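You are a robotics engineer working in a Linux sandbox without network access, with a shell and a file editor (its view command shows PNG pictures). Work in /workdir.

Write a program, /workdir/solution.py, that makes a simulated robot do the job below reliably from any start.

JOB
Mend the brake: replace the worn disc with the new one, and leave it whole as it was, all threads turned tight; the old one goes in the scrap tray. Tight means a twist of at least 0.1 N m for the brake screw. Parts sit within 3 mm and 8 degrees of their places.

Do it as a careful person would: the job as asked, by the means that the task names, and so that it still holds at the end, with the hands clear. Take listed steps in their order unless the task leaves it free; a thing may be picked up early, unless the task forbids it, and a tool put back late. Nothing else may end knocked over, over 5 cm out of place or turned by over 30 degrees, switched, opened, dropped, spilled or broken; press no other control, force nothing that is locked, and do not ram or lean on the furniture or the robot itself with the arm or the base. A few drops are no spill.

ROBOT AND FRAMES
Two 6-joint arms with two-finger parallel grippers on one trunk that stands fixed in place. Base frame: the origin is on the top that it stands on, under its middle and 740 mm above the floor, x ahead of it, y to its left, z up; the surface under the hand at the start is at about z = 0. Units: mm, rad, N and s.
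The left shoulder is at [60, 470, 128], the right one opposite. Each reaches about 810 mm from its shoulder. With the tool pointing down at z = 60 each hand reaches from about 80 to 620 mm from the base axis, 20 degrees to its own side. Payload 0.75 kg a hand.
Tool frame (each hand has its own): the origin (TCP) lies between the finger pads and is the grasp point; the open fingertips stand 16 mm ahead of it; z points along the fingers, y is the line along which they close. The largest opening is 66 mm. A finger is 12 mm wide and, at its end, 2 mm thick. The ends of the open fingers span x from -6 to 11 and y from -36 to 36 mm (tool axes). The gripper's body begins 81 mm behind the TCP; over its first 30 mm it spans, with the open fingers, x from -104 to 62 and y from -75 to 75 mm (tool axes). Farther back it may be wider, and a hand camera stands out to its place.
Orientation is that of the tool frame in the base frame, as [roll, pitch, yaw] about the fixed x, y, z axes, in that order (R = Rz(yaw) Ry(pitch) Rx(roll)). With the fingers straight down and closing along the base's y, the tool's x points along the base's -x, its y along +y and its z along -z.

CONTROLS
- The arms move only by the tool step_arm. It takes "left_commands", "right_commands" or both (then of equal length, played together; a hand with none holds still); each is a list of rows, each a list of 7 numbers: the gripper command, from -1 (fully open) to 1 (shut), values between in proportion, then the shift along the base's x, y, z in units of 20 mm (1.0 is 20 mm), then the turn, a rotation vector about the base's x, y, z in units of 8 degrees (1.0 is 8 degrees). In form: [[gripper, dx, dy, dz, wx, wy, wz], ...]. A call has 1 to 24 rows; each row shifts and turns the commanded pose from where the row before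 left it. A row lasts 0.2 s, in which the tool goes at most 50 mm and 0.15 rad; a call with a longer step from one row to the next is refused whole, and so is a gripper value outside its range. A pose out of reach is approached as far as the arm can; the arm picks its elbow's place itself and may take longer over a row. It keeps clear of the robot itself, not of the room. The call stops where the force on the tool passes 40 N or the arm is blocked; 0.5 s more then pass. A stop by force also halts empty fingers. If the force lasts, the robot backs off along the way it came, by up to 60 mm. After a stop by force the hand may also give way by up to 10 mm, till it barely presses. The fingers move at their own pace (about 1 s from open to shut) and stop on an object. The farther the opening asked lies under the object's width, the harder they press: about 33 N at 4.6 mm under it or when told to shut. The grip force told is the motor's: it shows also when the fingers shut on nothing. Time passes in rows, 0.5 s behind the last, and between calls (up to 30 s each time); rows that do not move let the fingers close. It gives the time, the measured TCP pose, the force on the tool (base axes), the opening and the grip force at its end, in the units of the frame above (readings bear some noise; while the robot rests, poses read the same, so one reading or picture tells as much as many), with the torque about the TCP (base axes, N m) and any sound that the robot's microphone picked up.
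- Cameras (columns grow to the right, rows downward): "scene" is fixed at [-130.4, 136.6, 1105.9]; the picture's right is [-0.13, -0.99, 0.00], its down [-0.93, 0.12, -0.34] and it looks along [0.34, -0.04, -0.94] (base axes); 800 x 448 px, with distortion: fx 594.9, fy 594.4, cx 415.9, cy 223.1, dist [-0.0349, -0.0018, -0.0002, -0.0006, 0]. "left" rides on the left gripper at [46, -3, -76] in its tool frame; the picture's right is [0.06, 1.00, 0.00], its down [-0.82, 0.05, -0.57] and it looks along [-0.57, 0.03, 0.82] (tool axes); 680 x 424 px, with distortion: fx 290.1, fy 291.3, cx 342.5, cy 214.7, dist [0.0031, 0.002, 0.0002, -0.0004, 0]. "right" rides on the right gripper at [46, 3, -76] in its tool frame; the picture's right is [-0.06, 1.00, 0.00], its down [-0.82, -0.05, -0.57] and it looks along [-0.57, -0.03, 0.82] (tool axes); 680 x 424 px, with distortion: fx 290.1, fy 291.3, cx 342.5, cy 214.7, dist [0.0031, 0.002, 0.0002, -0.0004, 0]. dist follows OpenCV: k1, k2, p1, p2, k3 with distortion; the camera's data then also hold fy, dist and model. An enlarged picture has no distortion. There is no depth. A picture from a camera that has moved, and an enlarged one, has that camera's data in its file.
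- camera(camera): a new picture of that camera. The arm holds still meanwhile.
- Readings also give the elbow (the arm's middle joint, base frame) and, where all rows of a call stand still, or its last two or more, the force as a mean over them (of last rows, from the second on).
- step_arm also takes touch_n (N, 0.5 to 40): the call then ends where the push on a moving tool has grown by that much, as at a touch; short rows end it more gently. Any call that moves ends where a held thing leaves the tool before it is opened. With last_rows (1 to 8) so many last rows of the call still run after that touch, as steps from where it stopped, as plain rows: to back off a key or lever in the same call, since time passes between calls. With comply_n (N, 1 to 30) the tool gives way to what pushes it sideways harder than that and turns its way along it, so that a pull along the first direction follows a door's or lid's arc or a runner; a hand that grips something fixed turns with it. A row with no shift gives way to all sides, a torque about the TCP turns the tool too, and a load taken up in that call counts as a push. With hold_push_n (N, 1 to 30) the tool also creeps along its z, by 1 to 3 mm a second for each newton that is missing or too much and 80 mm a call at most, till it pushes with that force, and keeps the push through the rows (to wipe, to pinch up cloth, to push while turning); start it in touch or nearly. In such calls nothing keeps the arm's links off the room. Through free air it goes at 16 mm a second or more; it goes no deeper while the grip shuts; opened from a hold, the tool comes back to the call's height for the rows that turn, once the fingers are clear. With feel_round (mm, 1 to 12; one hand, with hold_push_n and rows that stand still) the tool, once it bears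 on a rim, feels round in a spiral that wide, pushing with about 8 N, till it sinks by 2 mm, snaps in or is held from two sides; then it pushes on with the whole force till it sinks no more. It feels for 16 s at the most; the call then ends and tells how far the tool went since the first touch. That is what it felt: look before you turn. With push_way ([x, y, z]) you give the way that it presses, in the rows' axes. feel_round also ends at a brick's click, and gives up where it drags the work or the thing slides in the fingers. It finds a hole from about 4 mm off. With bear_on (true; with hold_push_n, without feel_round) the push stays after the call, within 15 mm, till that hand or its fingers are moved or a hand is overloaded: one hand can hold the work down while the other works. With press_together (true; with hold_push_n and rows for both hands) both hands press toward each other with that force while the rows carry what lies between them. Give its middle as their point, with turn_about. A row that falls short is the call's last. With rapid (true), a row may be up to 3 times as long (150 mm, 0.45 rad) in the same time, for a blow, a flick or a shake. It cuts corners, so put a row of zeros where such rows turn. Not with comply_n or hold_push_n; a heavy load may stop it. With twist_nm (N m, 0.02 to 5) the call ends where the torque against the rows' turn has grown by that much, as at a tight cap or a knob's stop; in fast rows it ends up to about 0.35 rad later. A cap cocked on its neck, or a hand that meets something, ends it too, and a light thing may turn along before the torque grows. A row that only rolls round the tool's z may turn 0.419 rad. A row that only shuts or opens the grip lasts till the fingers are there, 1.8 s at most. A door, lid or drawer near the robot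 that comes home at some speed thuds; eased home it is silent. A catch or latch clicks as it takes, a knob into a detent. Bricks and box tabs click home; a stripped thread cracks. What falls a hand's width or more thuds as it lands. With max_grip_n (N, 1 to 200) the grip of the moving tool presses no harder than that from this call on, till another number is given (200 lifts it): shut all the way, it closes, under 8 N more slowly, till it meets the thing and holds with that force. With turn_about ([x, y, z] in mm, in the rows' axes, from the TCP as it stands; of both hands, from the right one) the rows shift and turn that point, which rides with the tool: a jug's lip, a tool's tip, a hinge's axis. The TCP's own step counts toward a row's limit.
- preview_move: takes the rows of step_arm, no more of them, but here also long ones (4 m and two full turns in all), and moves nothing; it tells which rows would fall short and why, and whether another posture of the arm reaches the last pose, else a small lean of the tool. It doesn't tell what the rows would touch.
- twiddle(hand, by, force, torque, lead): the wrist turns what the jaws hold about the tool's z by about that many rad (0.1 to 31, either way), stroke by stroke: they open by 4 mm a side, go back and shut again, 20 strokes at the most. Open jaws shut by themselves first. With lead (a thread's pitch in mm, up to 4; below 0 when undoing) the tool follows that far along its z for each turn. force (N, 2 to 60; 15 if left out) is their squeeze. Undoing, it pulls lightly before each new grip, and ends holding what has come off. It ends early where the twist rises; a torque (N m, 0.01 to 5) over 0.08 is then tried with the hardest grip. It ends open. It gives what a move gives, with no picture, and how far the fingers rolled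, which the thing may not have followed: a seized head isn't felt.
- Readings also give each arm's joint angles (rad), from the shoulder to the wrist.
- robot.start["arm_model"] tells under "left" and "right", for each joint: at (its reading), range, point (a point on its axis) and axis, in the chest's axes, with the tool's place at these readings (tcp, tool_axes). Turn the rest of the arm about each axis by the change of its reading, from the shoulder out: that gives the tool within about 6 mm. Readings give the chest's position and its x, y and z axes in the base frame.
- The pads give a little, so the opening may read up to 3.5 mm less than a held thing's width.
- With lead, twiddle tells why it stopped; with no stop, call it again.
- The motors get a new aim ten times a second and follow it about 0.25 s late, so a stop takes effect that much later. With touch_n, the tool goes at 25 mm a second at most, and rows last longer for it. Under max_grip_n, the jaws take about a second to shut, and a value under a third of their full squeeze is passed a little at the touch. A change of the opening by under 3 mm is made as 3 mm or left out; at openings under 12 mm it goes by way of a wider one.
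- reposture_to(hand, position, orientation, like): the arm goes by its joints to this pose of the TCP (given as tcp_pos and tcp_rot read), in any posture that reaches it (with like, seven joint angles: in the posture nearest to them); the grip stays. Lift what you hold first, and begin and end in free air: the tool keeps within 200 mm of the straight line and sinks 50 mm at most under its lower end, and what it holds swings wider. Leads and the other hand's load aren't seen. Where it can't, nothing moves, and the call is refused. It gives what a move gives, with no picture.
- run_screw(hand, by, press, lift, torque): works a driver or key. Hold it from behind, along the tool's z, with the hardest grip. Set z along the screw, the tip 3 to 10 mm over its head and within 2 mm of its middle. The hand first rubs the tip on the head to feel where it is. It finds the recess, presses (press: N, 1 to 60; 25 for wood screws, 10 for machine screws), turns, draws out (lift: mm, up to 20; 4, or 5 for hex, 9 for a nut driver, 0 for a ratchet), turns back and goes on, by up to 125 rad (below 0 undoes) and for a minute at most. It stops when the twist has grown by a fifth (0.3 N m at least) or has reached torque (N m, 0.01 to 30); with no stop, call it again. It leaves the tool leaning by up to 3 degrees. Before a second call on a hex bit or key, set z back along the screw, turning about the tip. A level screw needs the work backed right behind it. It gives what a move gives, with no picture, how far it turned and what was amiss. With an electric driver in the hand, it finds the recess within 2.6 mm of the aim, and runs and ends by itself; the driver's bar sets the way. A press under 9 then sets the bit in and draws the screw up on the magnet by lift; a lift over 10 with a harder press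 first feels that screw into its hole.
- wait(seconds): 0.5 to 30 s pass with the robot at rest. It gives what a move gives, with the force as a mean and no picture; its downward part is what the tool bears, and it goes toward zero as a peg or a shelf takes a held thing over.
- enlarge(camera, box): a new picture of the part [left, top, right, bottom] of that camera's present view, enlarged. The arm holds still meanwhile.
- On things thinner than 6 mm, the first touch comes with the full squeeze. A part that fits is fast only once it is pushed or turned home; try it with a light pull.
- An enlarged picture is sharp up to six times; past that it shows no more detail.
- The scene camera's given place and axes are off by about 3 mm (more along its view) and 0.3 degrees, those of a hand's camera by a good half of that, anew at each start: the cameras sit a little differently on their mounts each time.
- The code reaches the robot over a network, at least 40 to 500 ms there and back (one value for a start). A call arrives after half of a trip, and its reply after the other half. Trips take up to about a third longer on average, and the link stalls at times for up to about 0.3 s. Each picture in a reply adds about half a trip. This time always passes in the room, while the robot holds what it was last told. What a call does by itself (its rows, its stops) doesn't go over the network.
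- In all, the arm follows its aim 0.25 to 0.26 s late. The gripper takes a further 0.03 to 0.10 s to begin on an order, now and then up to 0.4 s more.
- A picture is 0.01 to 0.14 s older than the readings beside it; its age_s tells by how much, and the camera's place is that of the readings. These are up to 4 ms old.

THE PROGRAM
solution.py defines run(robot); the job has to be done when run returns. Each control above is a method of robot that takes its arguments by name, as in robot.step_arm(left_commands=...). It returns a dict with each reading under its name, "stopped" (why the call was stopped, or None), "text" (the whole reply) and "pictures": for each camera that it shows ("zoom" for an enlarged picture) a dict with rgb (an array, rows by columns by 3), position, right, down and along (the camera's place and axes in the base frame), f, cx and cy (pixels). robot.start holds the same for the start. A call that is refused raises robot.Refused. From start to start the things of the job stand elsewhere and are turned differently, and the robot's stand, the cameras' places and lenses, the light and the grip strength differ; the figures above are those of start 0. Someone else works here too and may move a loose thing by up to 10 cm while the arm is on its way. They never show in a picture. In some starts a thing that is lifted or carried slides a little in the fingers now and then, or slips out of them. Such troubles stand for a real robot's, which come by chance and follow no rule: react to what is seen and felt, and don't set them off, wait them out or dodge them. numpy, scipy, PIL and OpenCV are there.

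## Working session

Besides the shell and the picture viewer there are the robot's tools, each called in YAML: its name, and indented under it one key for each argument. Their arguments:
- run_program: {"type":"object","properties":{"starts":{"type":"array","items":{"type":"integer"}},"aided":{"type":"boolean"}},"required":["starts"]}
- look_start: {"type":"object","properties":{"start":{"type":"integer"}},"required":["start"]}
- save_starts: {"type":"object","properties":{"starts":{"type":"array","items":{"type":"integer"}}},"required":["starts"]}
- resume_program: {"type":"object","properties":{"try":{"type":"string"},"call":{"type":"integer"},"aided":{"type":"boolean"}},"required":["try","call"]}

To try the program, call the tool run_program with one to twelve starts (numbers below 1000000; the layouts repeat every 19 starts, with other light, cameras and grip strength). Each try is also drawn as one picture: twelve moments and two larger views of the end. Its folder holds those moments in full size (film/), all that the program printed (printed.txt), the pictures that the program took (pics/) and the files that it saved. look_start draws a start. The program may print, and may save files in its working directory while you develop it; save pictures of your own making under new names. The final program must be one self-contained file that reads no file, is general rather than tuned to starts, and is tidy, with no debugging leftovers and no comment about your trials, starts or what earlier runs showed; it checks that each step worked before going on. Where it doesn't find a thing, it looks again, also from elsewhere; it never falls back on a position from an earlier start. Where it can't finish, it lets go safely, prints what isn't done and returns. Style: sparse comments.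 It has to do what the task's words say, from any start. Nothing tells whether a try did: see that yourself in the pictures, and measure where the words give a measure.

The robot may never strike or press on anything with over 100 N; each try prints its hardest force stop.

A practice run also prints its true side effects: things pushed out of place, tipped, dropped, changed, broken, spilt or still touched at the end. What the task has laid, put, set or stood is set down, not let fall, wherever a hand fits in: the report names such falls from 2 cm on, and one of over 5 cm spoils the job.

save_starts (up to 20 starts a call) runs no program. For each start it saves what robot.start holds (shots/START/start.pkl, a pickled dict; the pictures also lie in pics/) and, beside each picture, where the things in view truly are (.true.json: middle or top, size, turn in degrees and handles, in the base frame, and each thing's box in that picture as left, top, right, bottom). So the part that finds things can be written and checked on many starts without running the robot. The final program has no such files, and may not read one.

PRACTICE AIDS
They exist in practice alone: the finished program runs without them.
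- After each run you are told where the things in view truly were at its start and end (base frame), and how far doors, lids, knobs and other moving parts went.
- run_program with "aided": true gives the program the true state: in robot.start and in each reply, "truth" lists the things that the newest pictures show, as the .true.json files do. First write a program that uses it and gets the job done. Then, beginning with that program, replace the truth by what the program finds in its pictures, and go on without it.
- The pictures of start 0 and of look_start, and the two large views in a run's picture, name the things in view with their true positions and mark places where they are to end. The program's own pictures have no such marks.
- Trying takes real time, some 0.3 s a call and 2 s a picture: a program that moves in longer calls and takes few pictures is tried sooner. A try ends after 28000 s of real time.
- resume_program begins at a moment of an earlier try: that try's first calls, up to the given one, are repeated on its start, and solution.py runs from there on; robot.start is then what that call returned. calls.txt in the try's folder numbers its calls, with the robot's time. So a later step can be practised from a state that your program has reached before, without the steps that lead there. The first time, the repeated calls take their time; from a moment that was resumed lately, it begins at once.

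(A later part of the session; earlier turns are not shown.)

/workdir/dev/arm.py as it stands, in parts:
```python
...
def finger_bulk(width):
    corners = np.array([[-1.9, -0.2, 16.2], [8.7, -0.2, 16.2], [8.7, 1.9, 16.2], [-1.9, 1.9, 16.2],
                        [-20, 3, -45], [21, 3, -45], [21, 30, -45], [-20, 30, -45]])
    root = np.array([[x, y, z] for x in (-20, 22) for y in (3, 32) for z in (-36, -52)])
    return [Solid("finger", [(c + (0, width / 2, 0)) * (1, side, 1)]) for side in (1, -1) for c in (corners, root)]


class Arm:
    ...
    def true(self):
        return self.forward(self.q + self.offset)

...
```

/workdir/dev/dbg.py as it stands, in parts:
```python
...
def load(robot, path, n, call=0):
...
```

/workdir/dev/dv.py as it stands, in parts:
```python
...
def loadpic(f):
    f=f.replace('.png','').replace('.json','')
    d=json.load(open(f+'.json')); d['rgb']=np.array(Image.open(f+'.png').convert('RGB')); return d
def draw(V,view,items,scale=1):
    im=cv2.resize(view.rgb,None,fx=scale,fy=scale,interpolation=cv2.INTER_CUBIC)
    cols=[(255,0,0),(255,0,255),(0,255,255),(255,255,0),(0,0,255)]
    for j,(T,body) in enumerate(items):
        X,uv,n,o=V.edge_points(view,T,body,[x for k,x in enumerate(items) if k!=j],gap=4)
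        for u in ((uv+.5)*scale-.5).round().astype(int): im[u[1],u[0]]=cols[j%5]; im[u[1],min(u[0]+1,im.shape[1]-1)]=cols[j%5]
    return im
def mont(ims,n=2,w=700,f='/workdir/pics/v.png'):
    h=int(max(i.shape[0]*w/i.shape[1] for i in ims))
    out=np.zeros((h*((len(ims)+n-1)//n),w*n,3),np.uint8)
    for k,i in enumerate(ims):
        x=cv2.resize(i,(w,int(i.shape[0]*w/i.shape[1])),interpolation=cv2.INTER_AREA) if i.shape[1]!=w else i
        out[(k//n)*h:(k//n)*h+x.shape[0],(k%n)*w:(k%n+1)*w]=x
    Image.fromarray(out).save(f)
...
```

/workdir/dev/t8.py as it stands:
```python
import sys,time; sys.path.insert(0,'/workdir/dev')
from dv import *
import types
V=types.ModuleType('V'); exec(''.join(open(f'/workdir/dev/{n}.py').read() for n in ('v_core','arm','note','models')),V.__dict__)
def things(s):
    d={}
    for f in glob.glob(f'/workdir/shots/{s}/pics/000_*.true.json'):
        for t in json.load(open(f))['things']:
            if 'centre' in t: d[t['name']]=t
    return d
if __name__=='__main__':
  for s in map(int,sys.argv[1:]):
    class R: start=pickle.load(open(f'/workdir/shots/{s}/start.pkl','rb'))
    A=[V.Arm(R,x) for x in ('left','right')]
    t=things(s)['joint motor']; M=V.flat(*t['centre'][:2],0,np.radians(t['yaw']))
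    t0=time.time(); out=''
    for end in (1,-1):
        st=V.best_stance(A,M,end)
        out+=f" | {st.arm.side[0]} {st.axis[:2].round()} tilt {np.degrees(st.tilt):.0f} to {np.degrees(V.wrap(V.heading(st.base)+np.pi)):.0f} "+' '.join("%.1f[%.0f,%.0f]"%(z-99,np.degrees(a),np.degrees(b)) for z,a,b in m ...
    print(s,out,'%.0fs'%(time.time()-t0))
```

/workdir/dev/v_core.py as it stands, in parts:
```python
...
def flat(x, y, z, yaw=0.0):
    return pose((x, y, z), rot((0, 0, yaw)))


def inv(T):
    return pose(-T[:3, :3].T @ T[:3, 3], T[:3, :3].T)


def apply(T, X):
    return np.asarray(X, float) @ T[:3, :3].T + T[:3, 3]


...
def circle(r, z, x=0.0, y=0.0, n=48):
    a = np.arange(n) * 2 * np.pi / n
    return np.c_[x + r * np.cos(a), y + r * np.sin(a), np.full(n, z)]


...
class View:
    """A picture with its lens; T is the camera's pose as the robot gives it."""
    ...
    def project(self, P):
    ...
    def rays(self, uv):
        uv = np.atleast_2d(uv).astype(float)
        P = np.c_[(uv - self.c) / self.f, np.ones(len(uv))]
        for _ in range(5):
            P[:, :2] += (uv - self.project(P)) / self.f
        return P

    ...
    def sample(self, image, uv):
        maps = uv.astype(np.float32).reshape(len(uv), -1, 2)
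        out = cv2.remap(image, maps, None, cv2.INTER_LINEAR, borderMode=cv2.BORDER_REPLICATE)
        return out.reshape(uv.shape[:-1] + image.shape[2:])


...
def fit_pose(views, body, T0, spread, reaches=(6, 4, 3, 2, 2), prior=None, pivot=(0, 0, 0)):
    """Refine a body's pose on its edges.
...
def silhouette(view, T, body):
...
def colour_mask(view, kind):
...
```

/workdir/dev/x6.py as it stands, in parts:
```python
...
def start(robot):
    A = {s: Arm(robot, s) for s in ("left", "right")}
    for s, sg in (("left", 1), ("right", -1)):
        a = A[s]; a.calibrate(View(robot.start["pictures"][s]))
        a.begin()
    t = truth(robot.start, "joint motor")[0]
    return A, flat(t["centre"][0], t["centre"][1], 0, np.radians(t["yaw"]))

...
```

```bash
cd /workdir; cat runs/043_start18/log.txt | cut -c1-150
```

```text
[[ -0.09  -1.     0.02  -2.79]
 [ -1.     0.09  -0.02   2.05]
 [  0.01  -0.02  -1.   142.35]
 [  0.     0.     0.     1.  ]]
pose lean 15.001263174813692 [1.3  0.35 1.06 0.22 1.7  0.  ] True
both 0.75 0.73 tip [ -2.05   2.45 142.63] roll -96 hand [ 1.   -1.79 -0.16] [-0.8   0.19 -0.06]
   tip at [  0.85  -1.06 125.28] lean 14.7 (96.0, -92.0) 104.2 w 24.8
both 0.85 0.78 tip [ -2.46   2.4  142.57] roll -97 hand [-0.66  1.23  0.69] [ 0.39 -0.34 -0.1 ]
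   tip at [  0.56   2.31 113.85] lean 14.6 (96.0, -92.0) 113.2 w 24.8
both 0.87 0.83 tip [ -2.81   2.38 142.53] roll -97 hand [ 0.29  0.35 -0.24] [ 0.09 -0.04  0.01]
   tip at [  0.48  -0.05 106.46] lean 14.9 (96.0, -92.0) 118.5 w 24.8
press [ 7.28 10.08  6.47  0.7  -0.28  0.  ] 2.1768938550505785
down tip [  0.21   0.2  101.09] F [-0.2 -7.1  5.4] tw 0.02 dq [-0.25 12.2  -0.82 -0.19 -1.06] None 120.2
rolled -1 tip [  2.26  -0.38 100.68] F [ 0.  -7.2  3.4] tw 0.08 dq [ -0.35  20.56 -12.28  -2.84  11.35] None 124.1
both 0.84 0.74 tip [ -1.47   1.69 143.18] roll -97 hand [-0.19  0.19 -0.33] [ 0.13 -0.04  0.44]
   tip at [ 0.54 -0.81 99.83] lean 14.7 (97.0, 163.0) 124.1 w 24.5
up tip [-0.96 -0.12 99.72] F [ 1.8  6.8 -3.7] tw -0.01 dq [ 0.3  12.31  0.38 -5.15 -3.34] None 125.8
back tip [ -0.98   0.12 107.77] F [ 0.1  1.  -3.7] tw -0.05 dq [ 0.82 -6.25  1.66 -4.6  -1.37] None 129.7
down tip [-0.98 -0.83 96.15] F [-0.7 -7.3  0.1] tw -0.01 dq [ 2.39 22.46 -3.58 -3.94  1.01] None 130.7
rolled -1 tip [ 0.93 -1.61 95.76] F [ 0.1 -2.7  5.1] tw 0.04 dq [ 1.08 22.91 -2.16 -3.07  3.97] None 134.6
both 0.85 0.75 tip [ -1.85   0.85 143.71] roll -101 hand [ 0.08 -0.41  0.01] [0.   0.01 0.35]
   tip at [ 1.31 -2.54 95.49] lean 14.7 (97.0, 75.0) 134.6 w 23.1
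up tip [  0.44  -2.27 105.59] F [-0.1  0.7 -3.2] tw -0.10 dq [ 2.37 -6.49  8.68 -5.3  -5.6 ] None 136.3
back tip [ -0.46  -1.65 108.67] F [-0.5  0.  -3.3] tw -0.03 dq [ 2.08 -6.72 -1.49 -3.42  0.93] None 140.2
down tip [-0.2  -1.6  96.57] F [1.1 0.5 1.8] tw -0.09 dq [ 2.92 16.63  2.66 -5.17 -3.74] None 141.3
rolled -1 tip [ 0.53 -2.53 93.71] F [ 0.8 -1.9  1.6] tw 0.02 dq [ 2.89 26.68 -2.6  -5.12  1.37] None 145.2
both 0.86 0.65 tip [ -3.11  -0.22 145.36] roll -102 hand [-0.18  0.2   0.28] [-0.01  0.06 -0.43]
   tip at [ 0.99 -4.56 92.72] lean 14.7 (97.0, 75.0) 145.2 w 22.4
up tip [ -2.23  -3.95 104.98] F [ 0.5 -0.3 -4.5] tw 0.01 dq [  3.19  10.75 -19.24  -4.58   6.99] None 146.8
down tip [-2.01 -3.92 95.11] F [1.2 0.8 1.9] tw 0.05 dq [  2.36  28.75 -13.66  -3.82   1.65] None 147.9
rolled 1 tip [ 0.92 -3.41 92.35] F [-1.2 -2.2 -0.9] tw -0.04 dq [ 2.21 25.55 -0.31 -3.65 -1.47] None 151.8
both 0.87 0.70 tip [ -2.83  -0.17 144.42] roll -101 hand [ 0.08 -0.16 -0.12] [-0.26  0.04 -0.61]
   tip at [ 0.86 -3.05 93.14] lean 14.7 (97.0, 51.0) 151.8 w 22.4
up tip [  0.11  -2.47 103.77] F [ 1.   3.7 -1.8] tw 0.02 dq [ 2.16  3.03 -1.63 -4.71 -0.89] None 153.6
back tip [ -1.37  -3.76 108.46] F [ 1.6  5.8 -0.2] tw 0.05 dq [ 2.79 -3.91 -5.46 -4.25 -0.63] None 157.4
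down tip [ 0.25 -4.59 96.41] F [0.9 1.6 1.6] tw 0.03 dq [ 4.4  15.56  4.69 -5.39 -5.75] None 158.5
rolled 1 tip [ 0.61 -2.97 93.12] F [0.9 0.9 2.6] tw -0.07 dq [ 3.96 25.19 -0.41 -6.12 -2.43] None 162.4
both 0.88 0.71 tip [ -2.28  -0.21 143.71] roll -101 hand [-0.11 -0.03  0.11] [ 0.05  0.   -0.17]
   tip at [ 0.14 -2.93 93.94] lean 14.6 (97.0, 45.0) 162.4 w 22.4
up tip [  0.12  -3.13 105.56] F [ 0.3  3.7 -1.1] tw 0.08 dq [ 3.97 -2.01  2.7  -5.55 -2.72] None 164.1
back tip [ -2.55  -3.5  108.55] F [2.2 9.2 2.3] tw 0.04 dq [ 3.24 -1.9  -6.18 -4.4  -2.4 ] None 168.1
down tip [-0.27 -5.77 95.59] F [ 1.  -0.3  5.9] tw -0.00 dq [ 7.69 20.4   2.46 -5.69 -4.34] None 169.2
rolled 1 tip [ 0.87 -6.19 95.44] F [ 0.4 -2.1  4. ] tw -0.07 dq [ 5.89 25.27 -3.69  0.48  4.05] None 174.2
both 0.86 0.67 tip [ -2.38  -0.24 143.03] roll -101 hand [0.27 0.29 0.05] [ 0.03 -0.04  0.06]
   tip at [ 0.7  -5.79 96.17] lean 14.9 (97.0, 6.0) 174.2 w 22.4
up tip [  0.54  -4.32 104.94] F [-0.4  2.5 -3.2] tw 0.08 dq [ 6.52  5.15 -3.65 -4.67  4.16] None 175.9
back tip [ -0.46  -3.45 108.28] F [-0.2  0.6 -2.6] tw 0.06 dq [ 4.61  0.04 -6.7  -6.87  4.27] None 179.8
down tip [ 0.31 -4.21 96.39] F [-0.1 -2.2  0.9] tw 0.02 dq [ 3.83 20.22  2.92 -4.3  -2.49] None 180.8
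rolled 1 tip [ 0.27 -2.56 93.9 ] F [-1.3 -7.6 -1.9] tw -0.04 dq [ 2.08 27.65 -0.89 -3.56 -1.02] None 184.7
both 0.89 0.79 tip [ -2.21  -0.27 142.07] roll -101 hand [-0.03 -0.37  0.25] [-0.07  0.04 -0.04]
   tip at [ 0.53 -2.36 95.09] lean 14.7 (97.0, -56.0) 184.7 w 22.4
up tip [-0.39 -1.81 96.25] F [ 0.6  2.7 -2.3] tw 0.08 dq [ 1.82 29.1  -7.26 -4.03  1.29] None 186.4
```

```bash
cd /workdir; cat > dev/t21.py <<'E'
from t8 import *
run=sys.argv[1]
st,arms=pickle.load(open(f'/workdir/runs/{run}/near.pkl','rb')); mount=arms[1]['mount']; G=st['G']
fs=sorted(glob.glob(f'/workdir/runs/{run}/pics/*right.png'))[-8:]
ims=[]
for f in fs:
    v=V.View(loadpic(f)); v.blind=cv2.dilate(V.silhouette(v,V.inv(mount),V.finger_bulk(23)),np.ones((7,7)))
    r=[V.fit_pose([(v,mount,[])],V.DRIVER,G@V.flat(0,0,dz),(3,3,4,2,2,8),(10,8,6,4,3,2,2),pivot=(0,0,150)) for dz in (-4,0,4,8,12,16)]
    print(f[-13:],' | '.join('%.2f %d %.1f'%(s,c,T[2,3]) for T,s,c in r)); T=max(r,key=lambda x:x[1])[0]; print('    ',T[:3,3],V.apply(T,(0,0,150)))
    ims.append(draw(V,v,[(V.inv(mount)@T,V.DRIVER)],2)[:,380:980])
mont([ims[0],ims[2],ims[4],ims[-1]],4,330)
E
cd dev; python t21.py 043_start18
```

```text
105_right.png 0.75 54 147.1 | 0.90 52 142.7 | 0.68 36 140.1 | 0.57 29 136.9 | 0.47 27 130.6 | 0.55 32 126.7
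     [ -2.85   2.   142.67] [-0.09 -0.47 -7.29]
110_right.png 0.58 42 146.5 | 0.85 51 143.3 | 0.96 52 139.4 | 0.75 41 136.0 | 0.52 30 130.8 | 0.65 37 125.8
     [ -0.86   1.63 139.43] [  0.97  -0.39 -10.54]
117_right.png 0.61 44 146.0 | 0.62 36 143.1 | 0.71 40 139.0 | 0.88 49 134.1 | 0.61 35 130.7 | 0.36 21 126.5
     [ -0.67   0.92 134.1 ] [  1.16  -0.35 -15.89]
124_right.png 0.34 25 146.0 | 0.63 37 143.4 | 0.71 39 138.6 | 0.84 46 135.3 | 0.91 50 131.4 | 0.51 30 126.0
     [ -1.74  -0.65 131.37] [  1.13  -0.26 -18.6 ]
130_right.png 0.23 17 146.6 | 0.59 34 142.8 | 0.62 33 138.7 | 0.76 42 135.5 | 0.93 52 132.6 | 0.49 28 127.0
     [ -0.53  -0.57 132.58] [  0.34  -0.38 -17.42]
137_right.png 0.36 27 146.5 | 0.51 29 143.0 | 0.70 37 139.0 | 0.82 45 135.3 | 0.89 50 132.4 | 0.53 31 126.1
     [ -0.74  -0.6  132.36] [  0.47  -0.34 -17.64]
144_right.png 0.32 24 145.9 | 0.67 38 143.0 | 0.65 36 139.7 | 0.80 44 134.6 | 0.96 54 132.0 | 0.62 35 128.1
     [ -1.1   -0.41 132.05] [  0.65  -0.35 -17.94]
151_right.png 0.31 23 146.2 | 0.52 31 143.2 | 0.60 31 138.6 | 0.75 42 135.1 | 0.95 54 132.6 | 0.50 29 127.1
     [ -0.53  -0.61 132.56] [  0.3   -0.33 -17.44]
```

View /workdir/pics/v.png

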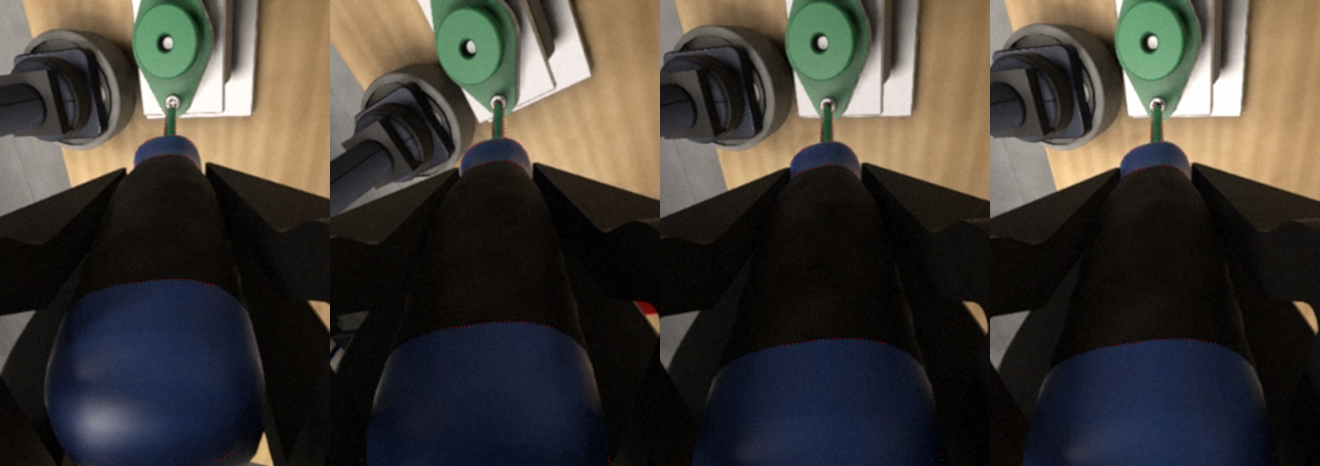

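```bash
cd /workdir; sed -n 1,97p dev/job0.py; python - <<'E'
import json,glob
for s in (0,3,6,10,12,14,15,7,9,13):
    d={}
    for f in glob.glob(f'/workdir/shots/{s}/pics/000_*.true.json'):
        for t in json.load(open(f))['things']:
            if 'centre' in t: d[t['name']]=t
    print(s,'; '.join(f"{k} {t['centre']} {t['yaw']:.0f}" for k,t in d.items() if k not in('pressure plate','brake screw','green magnet housing','worn disc')))
E
```

```text
class Job:
    def __init__(self, robot):
        self.robot = robot
        self.arms = [Arm(robot, side) for side in ("left", "right")]
        self.rise = {1: 0.0, -1: 0.0}

    def stack(self):
        return WHOLE[:-2] + [drum("head", 5.3, 99 + self.rise[e], 103 + self.rise[e], e * PITCH, 1.1, 0.0) for e in (1, -1)]

    def sight(self, arm, reach=0):
        M = self.motor
        view = arm.picture(apply(M, np.vstack([oblong(60, 50, 12), oblong(45, 31, 100)])), 1.05 + reach / 60)
        T, share = locate(view, arm.eye, self.stack(), M, (8, 8, 8, 3, 3, 3), (), reach, np.radians([0, -5, 5]), (0, 0, 90))
        new = M @ inv(T) @ arm.true
        log("sight %.2f" % share, *arm.miss(new))
        if share > 0.55:
            arm.correct(new)
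        return share > 0.55

    def head_rise(self, arm, end):
        S = self.motor @ pose((end * PITCH, 0, 0))
        view = arm.picture(apply(S, oblong(22, 22, 100)), 1.0)
        M, share = locate(view, arm.eye, self.stack(), self.motor, (1, 1, 1, .5, .5, .5), pivot=(end * PITCH, 0, 99))
        S = M @ pose((end * PITCH, 0, 0))
        fits = [fit_pose([(view, arm.eye, [(M, HOUSING[1:])])], HEAD, raised(S, z), (.1, .1, 1, .01, .01, .01), (6, 4, 3, 2), pivot=(0, 0, 103)) for z in range(6)]
        T, s, c = max(fits, key=lambda f: f[1])
        pickle.dump((view.rgb, view.f, view.c, view.blind, arm.eye, M, end, true_screw(self, end)), open("head%03d.pkl" % self.robot._n, "wb"))
        log("head", "%.2f" % share, M[:3, 3] - self.motor[:3, 3], "%.2f" % s, c, apply(inv(S), T[:3, 3]), true_screw(self, end))
        return apply(inv(S), T[:3, 3])[2]

    def approach(self, stance):
        arm = stance.arm
        z, first, last = stance.stroke(self.rise[stance.end])
        T = stance.at(z, (first + last) / 2)
        arm.focus = FINGERTIPS
        arm.travel(backed(T, 55))
        self.sight(arm, 30)
        arm.opening = LOOSE_GRIP
        arm.move(raised(T, 14))
        self.sight(arm, 8)
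        arm.settle(raised(T, 7), 0.6, 1.5, 1.0)
        self.sight(arm)
        arm.settle(raised(T, 6), 0.6, 1.5, 1.0)
        arm.settle(T, 0.8, 0.6, 1.2)

    def stroke(self, stance, way):
        arm, end = stance.arm, stance.end
        z, first, last = stance.stroke(self.rise[end])
        roll = heading(inv(stance.base) @ arm.true)
        T = stance.at(z, roll)
        d, a = arm.miss(T)
        log("  miss", d, a, "roll %.0f" % np.degrees(roll), "z %.1f" % z, true_screw(self, end), arm.reply["clock"])
        if np.hypot(*d[:2]) > 1.0 or abs(d[2]) > 0.7 or np.abs(a).max() > 2:
            arm.settle(T, 0.7, 0.5, 1.5, 6)
        N = rolled(arm.neutral, -heading(inv(stance.base) @ arm.true))
        begin, stop = (first, last) if way > 0 else (last, first)

        def rolls(a, b):
            return [rolled(N, r) for r in np.linspace(a, b, int(abs(b - a) / 0.4) + 2)]

        back, forth = rolls(roll, begin), rolls(begin, stop)
        arm.play([(P, LOOSE_GRIP) for P in back + back[-1:]] + [(P, 0) for P in forth + forth[-1:]] + [(forth[-1], LOOSE_GRIP)])
        self.rise[end] = np.clip(self.rise[end] - way * (last - first - LOST_TURN) / (2 * np.pi), 0, THREAD)
        return last - first - LOST_TURN

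    def leave(self, arm):
        arm.move(raised(arm.true, 25), 15)


LOGF = open("log.txt", "w")
def log(*a): print(*a, file=LOGF, flush=True)
def true_screw(job, end):
    r = job.robot.last if hasattr(job.robot, "last") else None
    S = apply(job.motor, (end * PITCH, 0, 0))
    s = [t for t in truth(TRUTH[0], "brake screw") if np.linalg.norm(t["centre"][:2] - S[:2]) < 9]
    return (s[0]["centre"][2], s[0]["yaw"]) if s else None
TRUTH = [None]
class Spy:
    def __init__(self, robot): self.r = robot; self.start = robot.start; TRUTH[0] = robot.start
    @property
    def _n(self): return self.r._n
    def __getattr__(self, k):
        f = getattr(self.r, k)
        def g(*a, **kw):
            o = f(*a, **kw)
            if o.get("truth"): TRUTH[0] = o
            return o
        return g
def dump(name, job):
    for a in job.arms: a.robot = None; a.reply = {k: v for k, v in a.reply.items() if k != "pictures"}
    r, job.robot = job.robot, None
    pickle.dump(job, open(name + ".pkl", "wb"))
    job.robot = r
    for a in job.arms: a.robot = r
    print("saved", name, "at", r._n - 1)
0 joint motor [146.0, -77.0, 52.0] -109; new disc [15.0, 154.0, 13.0] -54; scrap tray [114.0, -255.0, 15.0] -97; cross screwdriver [205.0, 261.0, 24.0] -78; repair board [127.0, 245.0, 9.0] -78
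3 joint motor [163.0, 96.0, 52.0] 98; new disc [177.0, -72.0, 12.0] -47; scrap tray [113.0, 279.0, 15.0] 111
6 joint motor [230.0, 48.0, 52.0] 139; new disc [227.0, -175.0, 13.0] -97; repair board [163.0, -236.0, 9.0] 69; scrap tray [172.0, 226.0, 15.0] 83; cross screwdriver [88.0, -208.0, 24.0] 69
10 joint motor [130.0, 51.0, 52.0] 68; new disc [60.0, -206.0, 13.0] 176; yellow hose plug [176.0, -692.0, 16.0] 180; blue hose plug [135.0, -692.0, 16.0] 180; green hose plug [94.0, -692.0, 16.0] 180; scrap tray [88.0, 235.0, 15.0] 85
12 joint motor [189.0, 84.0, 52.0] 120; new disc [290.0, -132.0, 13.0] -2; yellow hose plug [276.0, -692.0, 16.0] 180; scrap tray [178.0, 250.0, 15.0] 93; repair board [170.0, -233.0, 9.0] 93; cross screwdriver [90.0, -238.0, 24.0] 93
14 joint motor [143.0, 27.0, 52.0] 100; new disc [267.0, -206.0, 4.0] 119; yellow hose plug [226.0, -642.0, 16.0] 180; blue hose plug [185.0, -642.0, 16.0] 180; green hose plug [144.0, -642.0, 16.0] 180; scrap tray [141.0, 290.0, 15.0] 113; red hose plug [103.0, -642.0, 16.0] 180; repair board [85.0, -229.0, 9.0] 92
15 joint motor [173.0, 19.0, 52.0] 127; new disc [290.0, -154.0, 4.0] -27; repair board [100.0, -246.0, 9.0] 85; scrap tray [138.0, 289.0, 15.0] 91; cross screwdriver [20.0, -239.0, 24.0] 85
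7 joint motor [144.0, 2.0, 52.0] -140; new disc [39.0, 188.0, 13.0] 161; brake leaflet [398.0, -69.0, 133.0] -94; cross screwdriver [181.0, 246.0, 24.0] -81; repair board [102.0, 233.0, 9.0] -81
9 joint motor [171.0, -14.0, 52.0] -129; new disc [82.0, 196.0, 13.0] 149; brake leaflet [446.0, -2.0, 133.0] -82; scrap tray [132.0, -247.0, 15.0] -94; cross screwdriver [224.0, 246.0, 24.0] -85; repair board [145.0, 239.0, 9.0] -85
13 joint motor [144.0, -50.0, 52.0] -112; new disc [92.0, 244.0, 13.0] 177; cross screwdriver [217.0, 234.0, 24.0] -93; scrap tray [114.0, -243.0, 15.0] -78; red hose plug [147.0, 692.0, 16.0] 0; repair board [137.0, 238.0, 9.0] -93; green hose plug [106.0, 692.0, 16.0] 0; blue hose plug [65.0, 692.0, 16.0] 0
```

```bash
cd /workdir/dev; cat > t22.py <<'E'
from t8 import *
def blobs(view, C, mask, z):
    n, labels, stats, centres = cv2.connectedComponentsWithStats(mask)
    out=[]
    for k in range(1,n):
        if stats[k,4]<6: continue
        ray=C[:3,:3]@view.rays(centres[k])[0]
        if ray[2]>-0.25: continue
        depth=(z-C[2,3])/ray[2]
        out.append((C[:3,3]+depth*ray, stats[k,4]*depth**2/view.f.prod()/-ray[2], labels==k))
    return out
def cm(view,kind):
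    r, g, b = cv2.GaussianBlur(view.rgb, (0, 0), 0.6).astype(np.float32).transpose(2, 0, 1) + 4
    if kind=='blue': return ((b>1.35*g)&(b>1.8*r)&(b>35)).astype(np.uint8)
    return V.colour_mask(view,kind)
S=sorted(int(x) for x in os.listdir('/workdir/shots'))
for s in S:
    st=pickle.load(open(f'/workdir/shots/{s}/start.pkl','rb')); v=V.View(st['pictures']['scene']); th=things(s)
    line='%6d'%s
    for name,kind,z,lo,hi in (('joint motor','green',103,900,7000),('new disc','orange',12,600,3500),('scrap tray','red',18,4000,30000),('cross screwdriver','blue',28,100,1800)):
        B=[b for b in blobs(v,v.T,cm(v,kind),z) if lo<b[1]<hi and np.hypot(*b[0][:2])<520]
        t=th.get(name)
        near=[b for b in B if t and np.linalg.norm(b[0][:2]-t['centre'][:2])<(30 if kind!='blue' else 110)]
        line+=' | %s %d '%(kind[0],len(B))+(' '.join('%.0f(%.0f)'%(b[1],np.linalg.norm(b[0][:2]-t['centre'][:2])) for b in near) or ('MISS' if t else '--')).ljust(16)
    print(line)
E
python t22.py
```

```text
     0 | g 3 2164(5)          | o 0 MISS             | r 1 11755(12)        | b 2 759(13) 501(93) 
     1 | g 2 2658(6)          | o 1 MISS             | r 1 13386(7)         | b 2 330(88) 678(5)  
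     2 | g 3 4818(8)          | o 0 --               | r 1 17326(7)         | b 1 215(96)         
     3 | g 2 2056(4)          | o 2 MISS             | r 1 13774(7)         | b 2 --              
     4 | g 2 2351(6)          | o 0 MISS             | r 1 13693(3)         | b 2 510(17) 267(99) 
     5 | g 2 2389(6)          | o 0 MISS             | r 1 13786(1)         | b 1 427(14)         
     6 | g 2 5041(9)          | o 1 903(3)           | r 1 20702(6)         | b 1 1520(12)        
     7 | g 3 4459(6)          | o 2 934(10)          | r 1 --               | b 1 379(7)          
     8 | g 2 2125(4)          | o 0 MISS             | r 1 13325(2)         | b 1 460(15)         
     9 | g 3 4739(12)         | o 1 726(6)           | r 1 18491(14)        | b 2 774(22) 804(94) 
    10 | g 2 2558(5)          | o 1 MISS             | r 1 13466(5)         | b 2 --              
    11 | g 2 2374(6)          | o 0 MISS             | r 1 13712(5)         | b 1 228(17)         
    12 | g 4 3840(6)          | o 0 MISS             | r 1 16900(8)         | b 1 1458(6)         
    13 | g 3 2588(2)          | o 1 MISS             | r 1 13519(4)         | b 2 247(96) 740(11) 
    14 | g 2 2148(6)          | o 0 MISS             | r 1 13956(5)         | b 2 --              
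    15 | g 3 2557(5)          | o 0 MISS             | r 1 13218(4)         | b 2 180(92) 722(8)  
    16 | g 3 3269(19)         | o 0 MISS             | r 1 16839(18)        | b 1 1068(29)        
    17 | g 2 2312(1)          | o 0 MISS             | r 1 13843(5)         | b 1 434(9)          
    18 | g 3 2674(16)         | o 1 1084(20)         | r 1 17014(15)        | b 1 137(17)         
    19 | g 3 2290(5)          | o 1 MISS             | r 1 13363(3)         | b 2 586(17) 275(100)
    20 | g 2 2721(5)          | o 1 MISS             | r 1 13743(4)         | b 2 669(16) 309(100)
    21 | g 3 2376(6)          | o 0 MISS             | r 1 14137(4)         | b 2 513(14) 298(94) 
    22 | g 2 2339(10)         | o 0 MISS             | r 1 13829(12)        | b 2 --              
   100 | g 2 2427(8)          | o 0 MISS             | r 1 12418(2)         | b 2 529(18) 299(99) 
   777 | g 2 2277(11)         | o 0 MISS             | r 1 13681(13)        | b 1 571(23)         
   888 | g 2 2166(10)         | o 0 MISS             | r 1 13121(11)        | b 2 --              
  1001 | g 3 2628(7)          | o 1 MISS             | r 1 13917(5)         | b 2 279(103) 675(19)
  2024 | g 2 1868(6)          | o 0 MISS             | r 1 14062(6)         | b 2 --              
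  4242 | g 2 2451(5)          | o 0 MISS             | r 1 13664(2)         | b 1 502(13)         
  5002 | g 2 2477(4)          | o 0 MISS             | r 1 13336(1)         | b 1 587(15)         
 31337 | g 2 2785(6)          | o 2 745(10)          | r 1 10650(11)        | b 1 170(19)         
 60606 | g 3 4343(10)         | o 1 817(22)          | r 1 17544(7)         | b 1 --              
 70003 | g 3 4663(23)         | o 0 MISS             | r 1 15460(26)        | b 1 569(24)         
 90210 | g 3 2862(8)          | o 0 MISS             | r 1 14625(6)         | b 1 1002(7)         
123456 | g 2 2323(2)          | o 1 MISS             | r 1 13313(3)         | b 2 170(99) 727(14) 
272727 | g 3 2405(7)          | o 1 607(7)           | r 1 13801(7)         | b 2 523(16) 100(99) 
314159 | g 2 2215(12)         | o 0 MISS             | r 1 13797(16)        | b 1 517(19)         
515151 | g 2 5189(15)         | o 0 MISS             | r 1 20037(13)        | b 0 MISS            
999999 | g 3 2093(8)          | o 1 MISS             | r 1 14171(7)         | b 1 --              
```

```bash
cd /workdir/dev; cat > t23.py <<'E'
from t8 import *
S=sorted(int(x) for x in os.listdir('/workdir/shots'))
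ims=[];ims2=[]
for s in S:
    st=pickle.load(open(f'/workdir/shots/{s}/start.pkl','rb')); v=V.View(st['pictures']['scene']); th=things(s)
    for name,L,w in (('new disc',ims,24),('cross screwdriver',ims2,64)):
        t=th.get(name)
        if not t: continue
        u=v.project(V.apply(V.inv(v.T),t['centre']))[0]
        c=cv2.getRectSubPix(v.rgb,(2*w,2*w),tuple(map(float,u))); L.append(cv2.resize(c,(120,120),interpolation=cv2.INTER_CUBIC))
        if w==24 and len(ims)%3==0:
            X=V.circle(16,t['centre'][2]+4,*t['centre'][:2]); col=np.median(v.sample(v.rgb,v.project(V.apply(V.inv(v.T),X))),0)
            m=th['joint motor']; X=V.circle(120,0,*m['centre'][:2]); tb=np.median(v.sample(v.rgb,v.project(V.apply(V.inv(v.T),X))),0)
            print(s,col.ravel(),tb.ravel(),col.ravel()[0]/col.ravel()[1:],tb.ravel()[0]/tb.ravel()[1:])
mont(ims+ims2,12,110)
E
python t23.py
```

```text
3 [122.   86.5  62. ] [157.  138.5 110. ] [1.41 1.97] [1.13 1.43]
6 [113.   73.5  47. ] [209.  173.  122.5] [1.54 2.4 ] [1.21 1.71]
9 [137.  94.  61.] [178.5 152.5 107.5] [1.46 2.25] [1.17 1.66]
12 [128.   91.   57.5] [157.5 136.5  94. ] [1.41 2.23] [1.15 1.68]
15 [108.   78.   47.5] [169.  147.  108.5] [1.38 2.27] [1.15 1.56]
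18 [131.  90.  72.] [124. 106.  88.] [1.46 1.82] [1.17 1.41]
21 [163.  111.   73.5] [217.  190.5 140.5] [1.47 2.22] [1.14 1.54]
777 [49.  47.  49.5] [191.5 159.  117. ] [1.04 0.99] [1.2  1.64]
2024 [148.  100.5  70. ] [200.  169.  129.5] [1.47 2.11] [1.18 1.54]
31337 [62.5 51.5 33.5] [149.  124.5  86. ] [1.21 1.87] [1.2  1.73]
90210 [49.5 51.  58.5] [199.5 169.5 122. ] [0.97 0.85] [1.18 1.64]
314159 [93.5 81.5 62. ] [180.5 146.  106. ] [1.15 1.51] [1.24 1.7 ]
```

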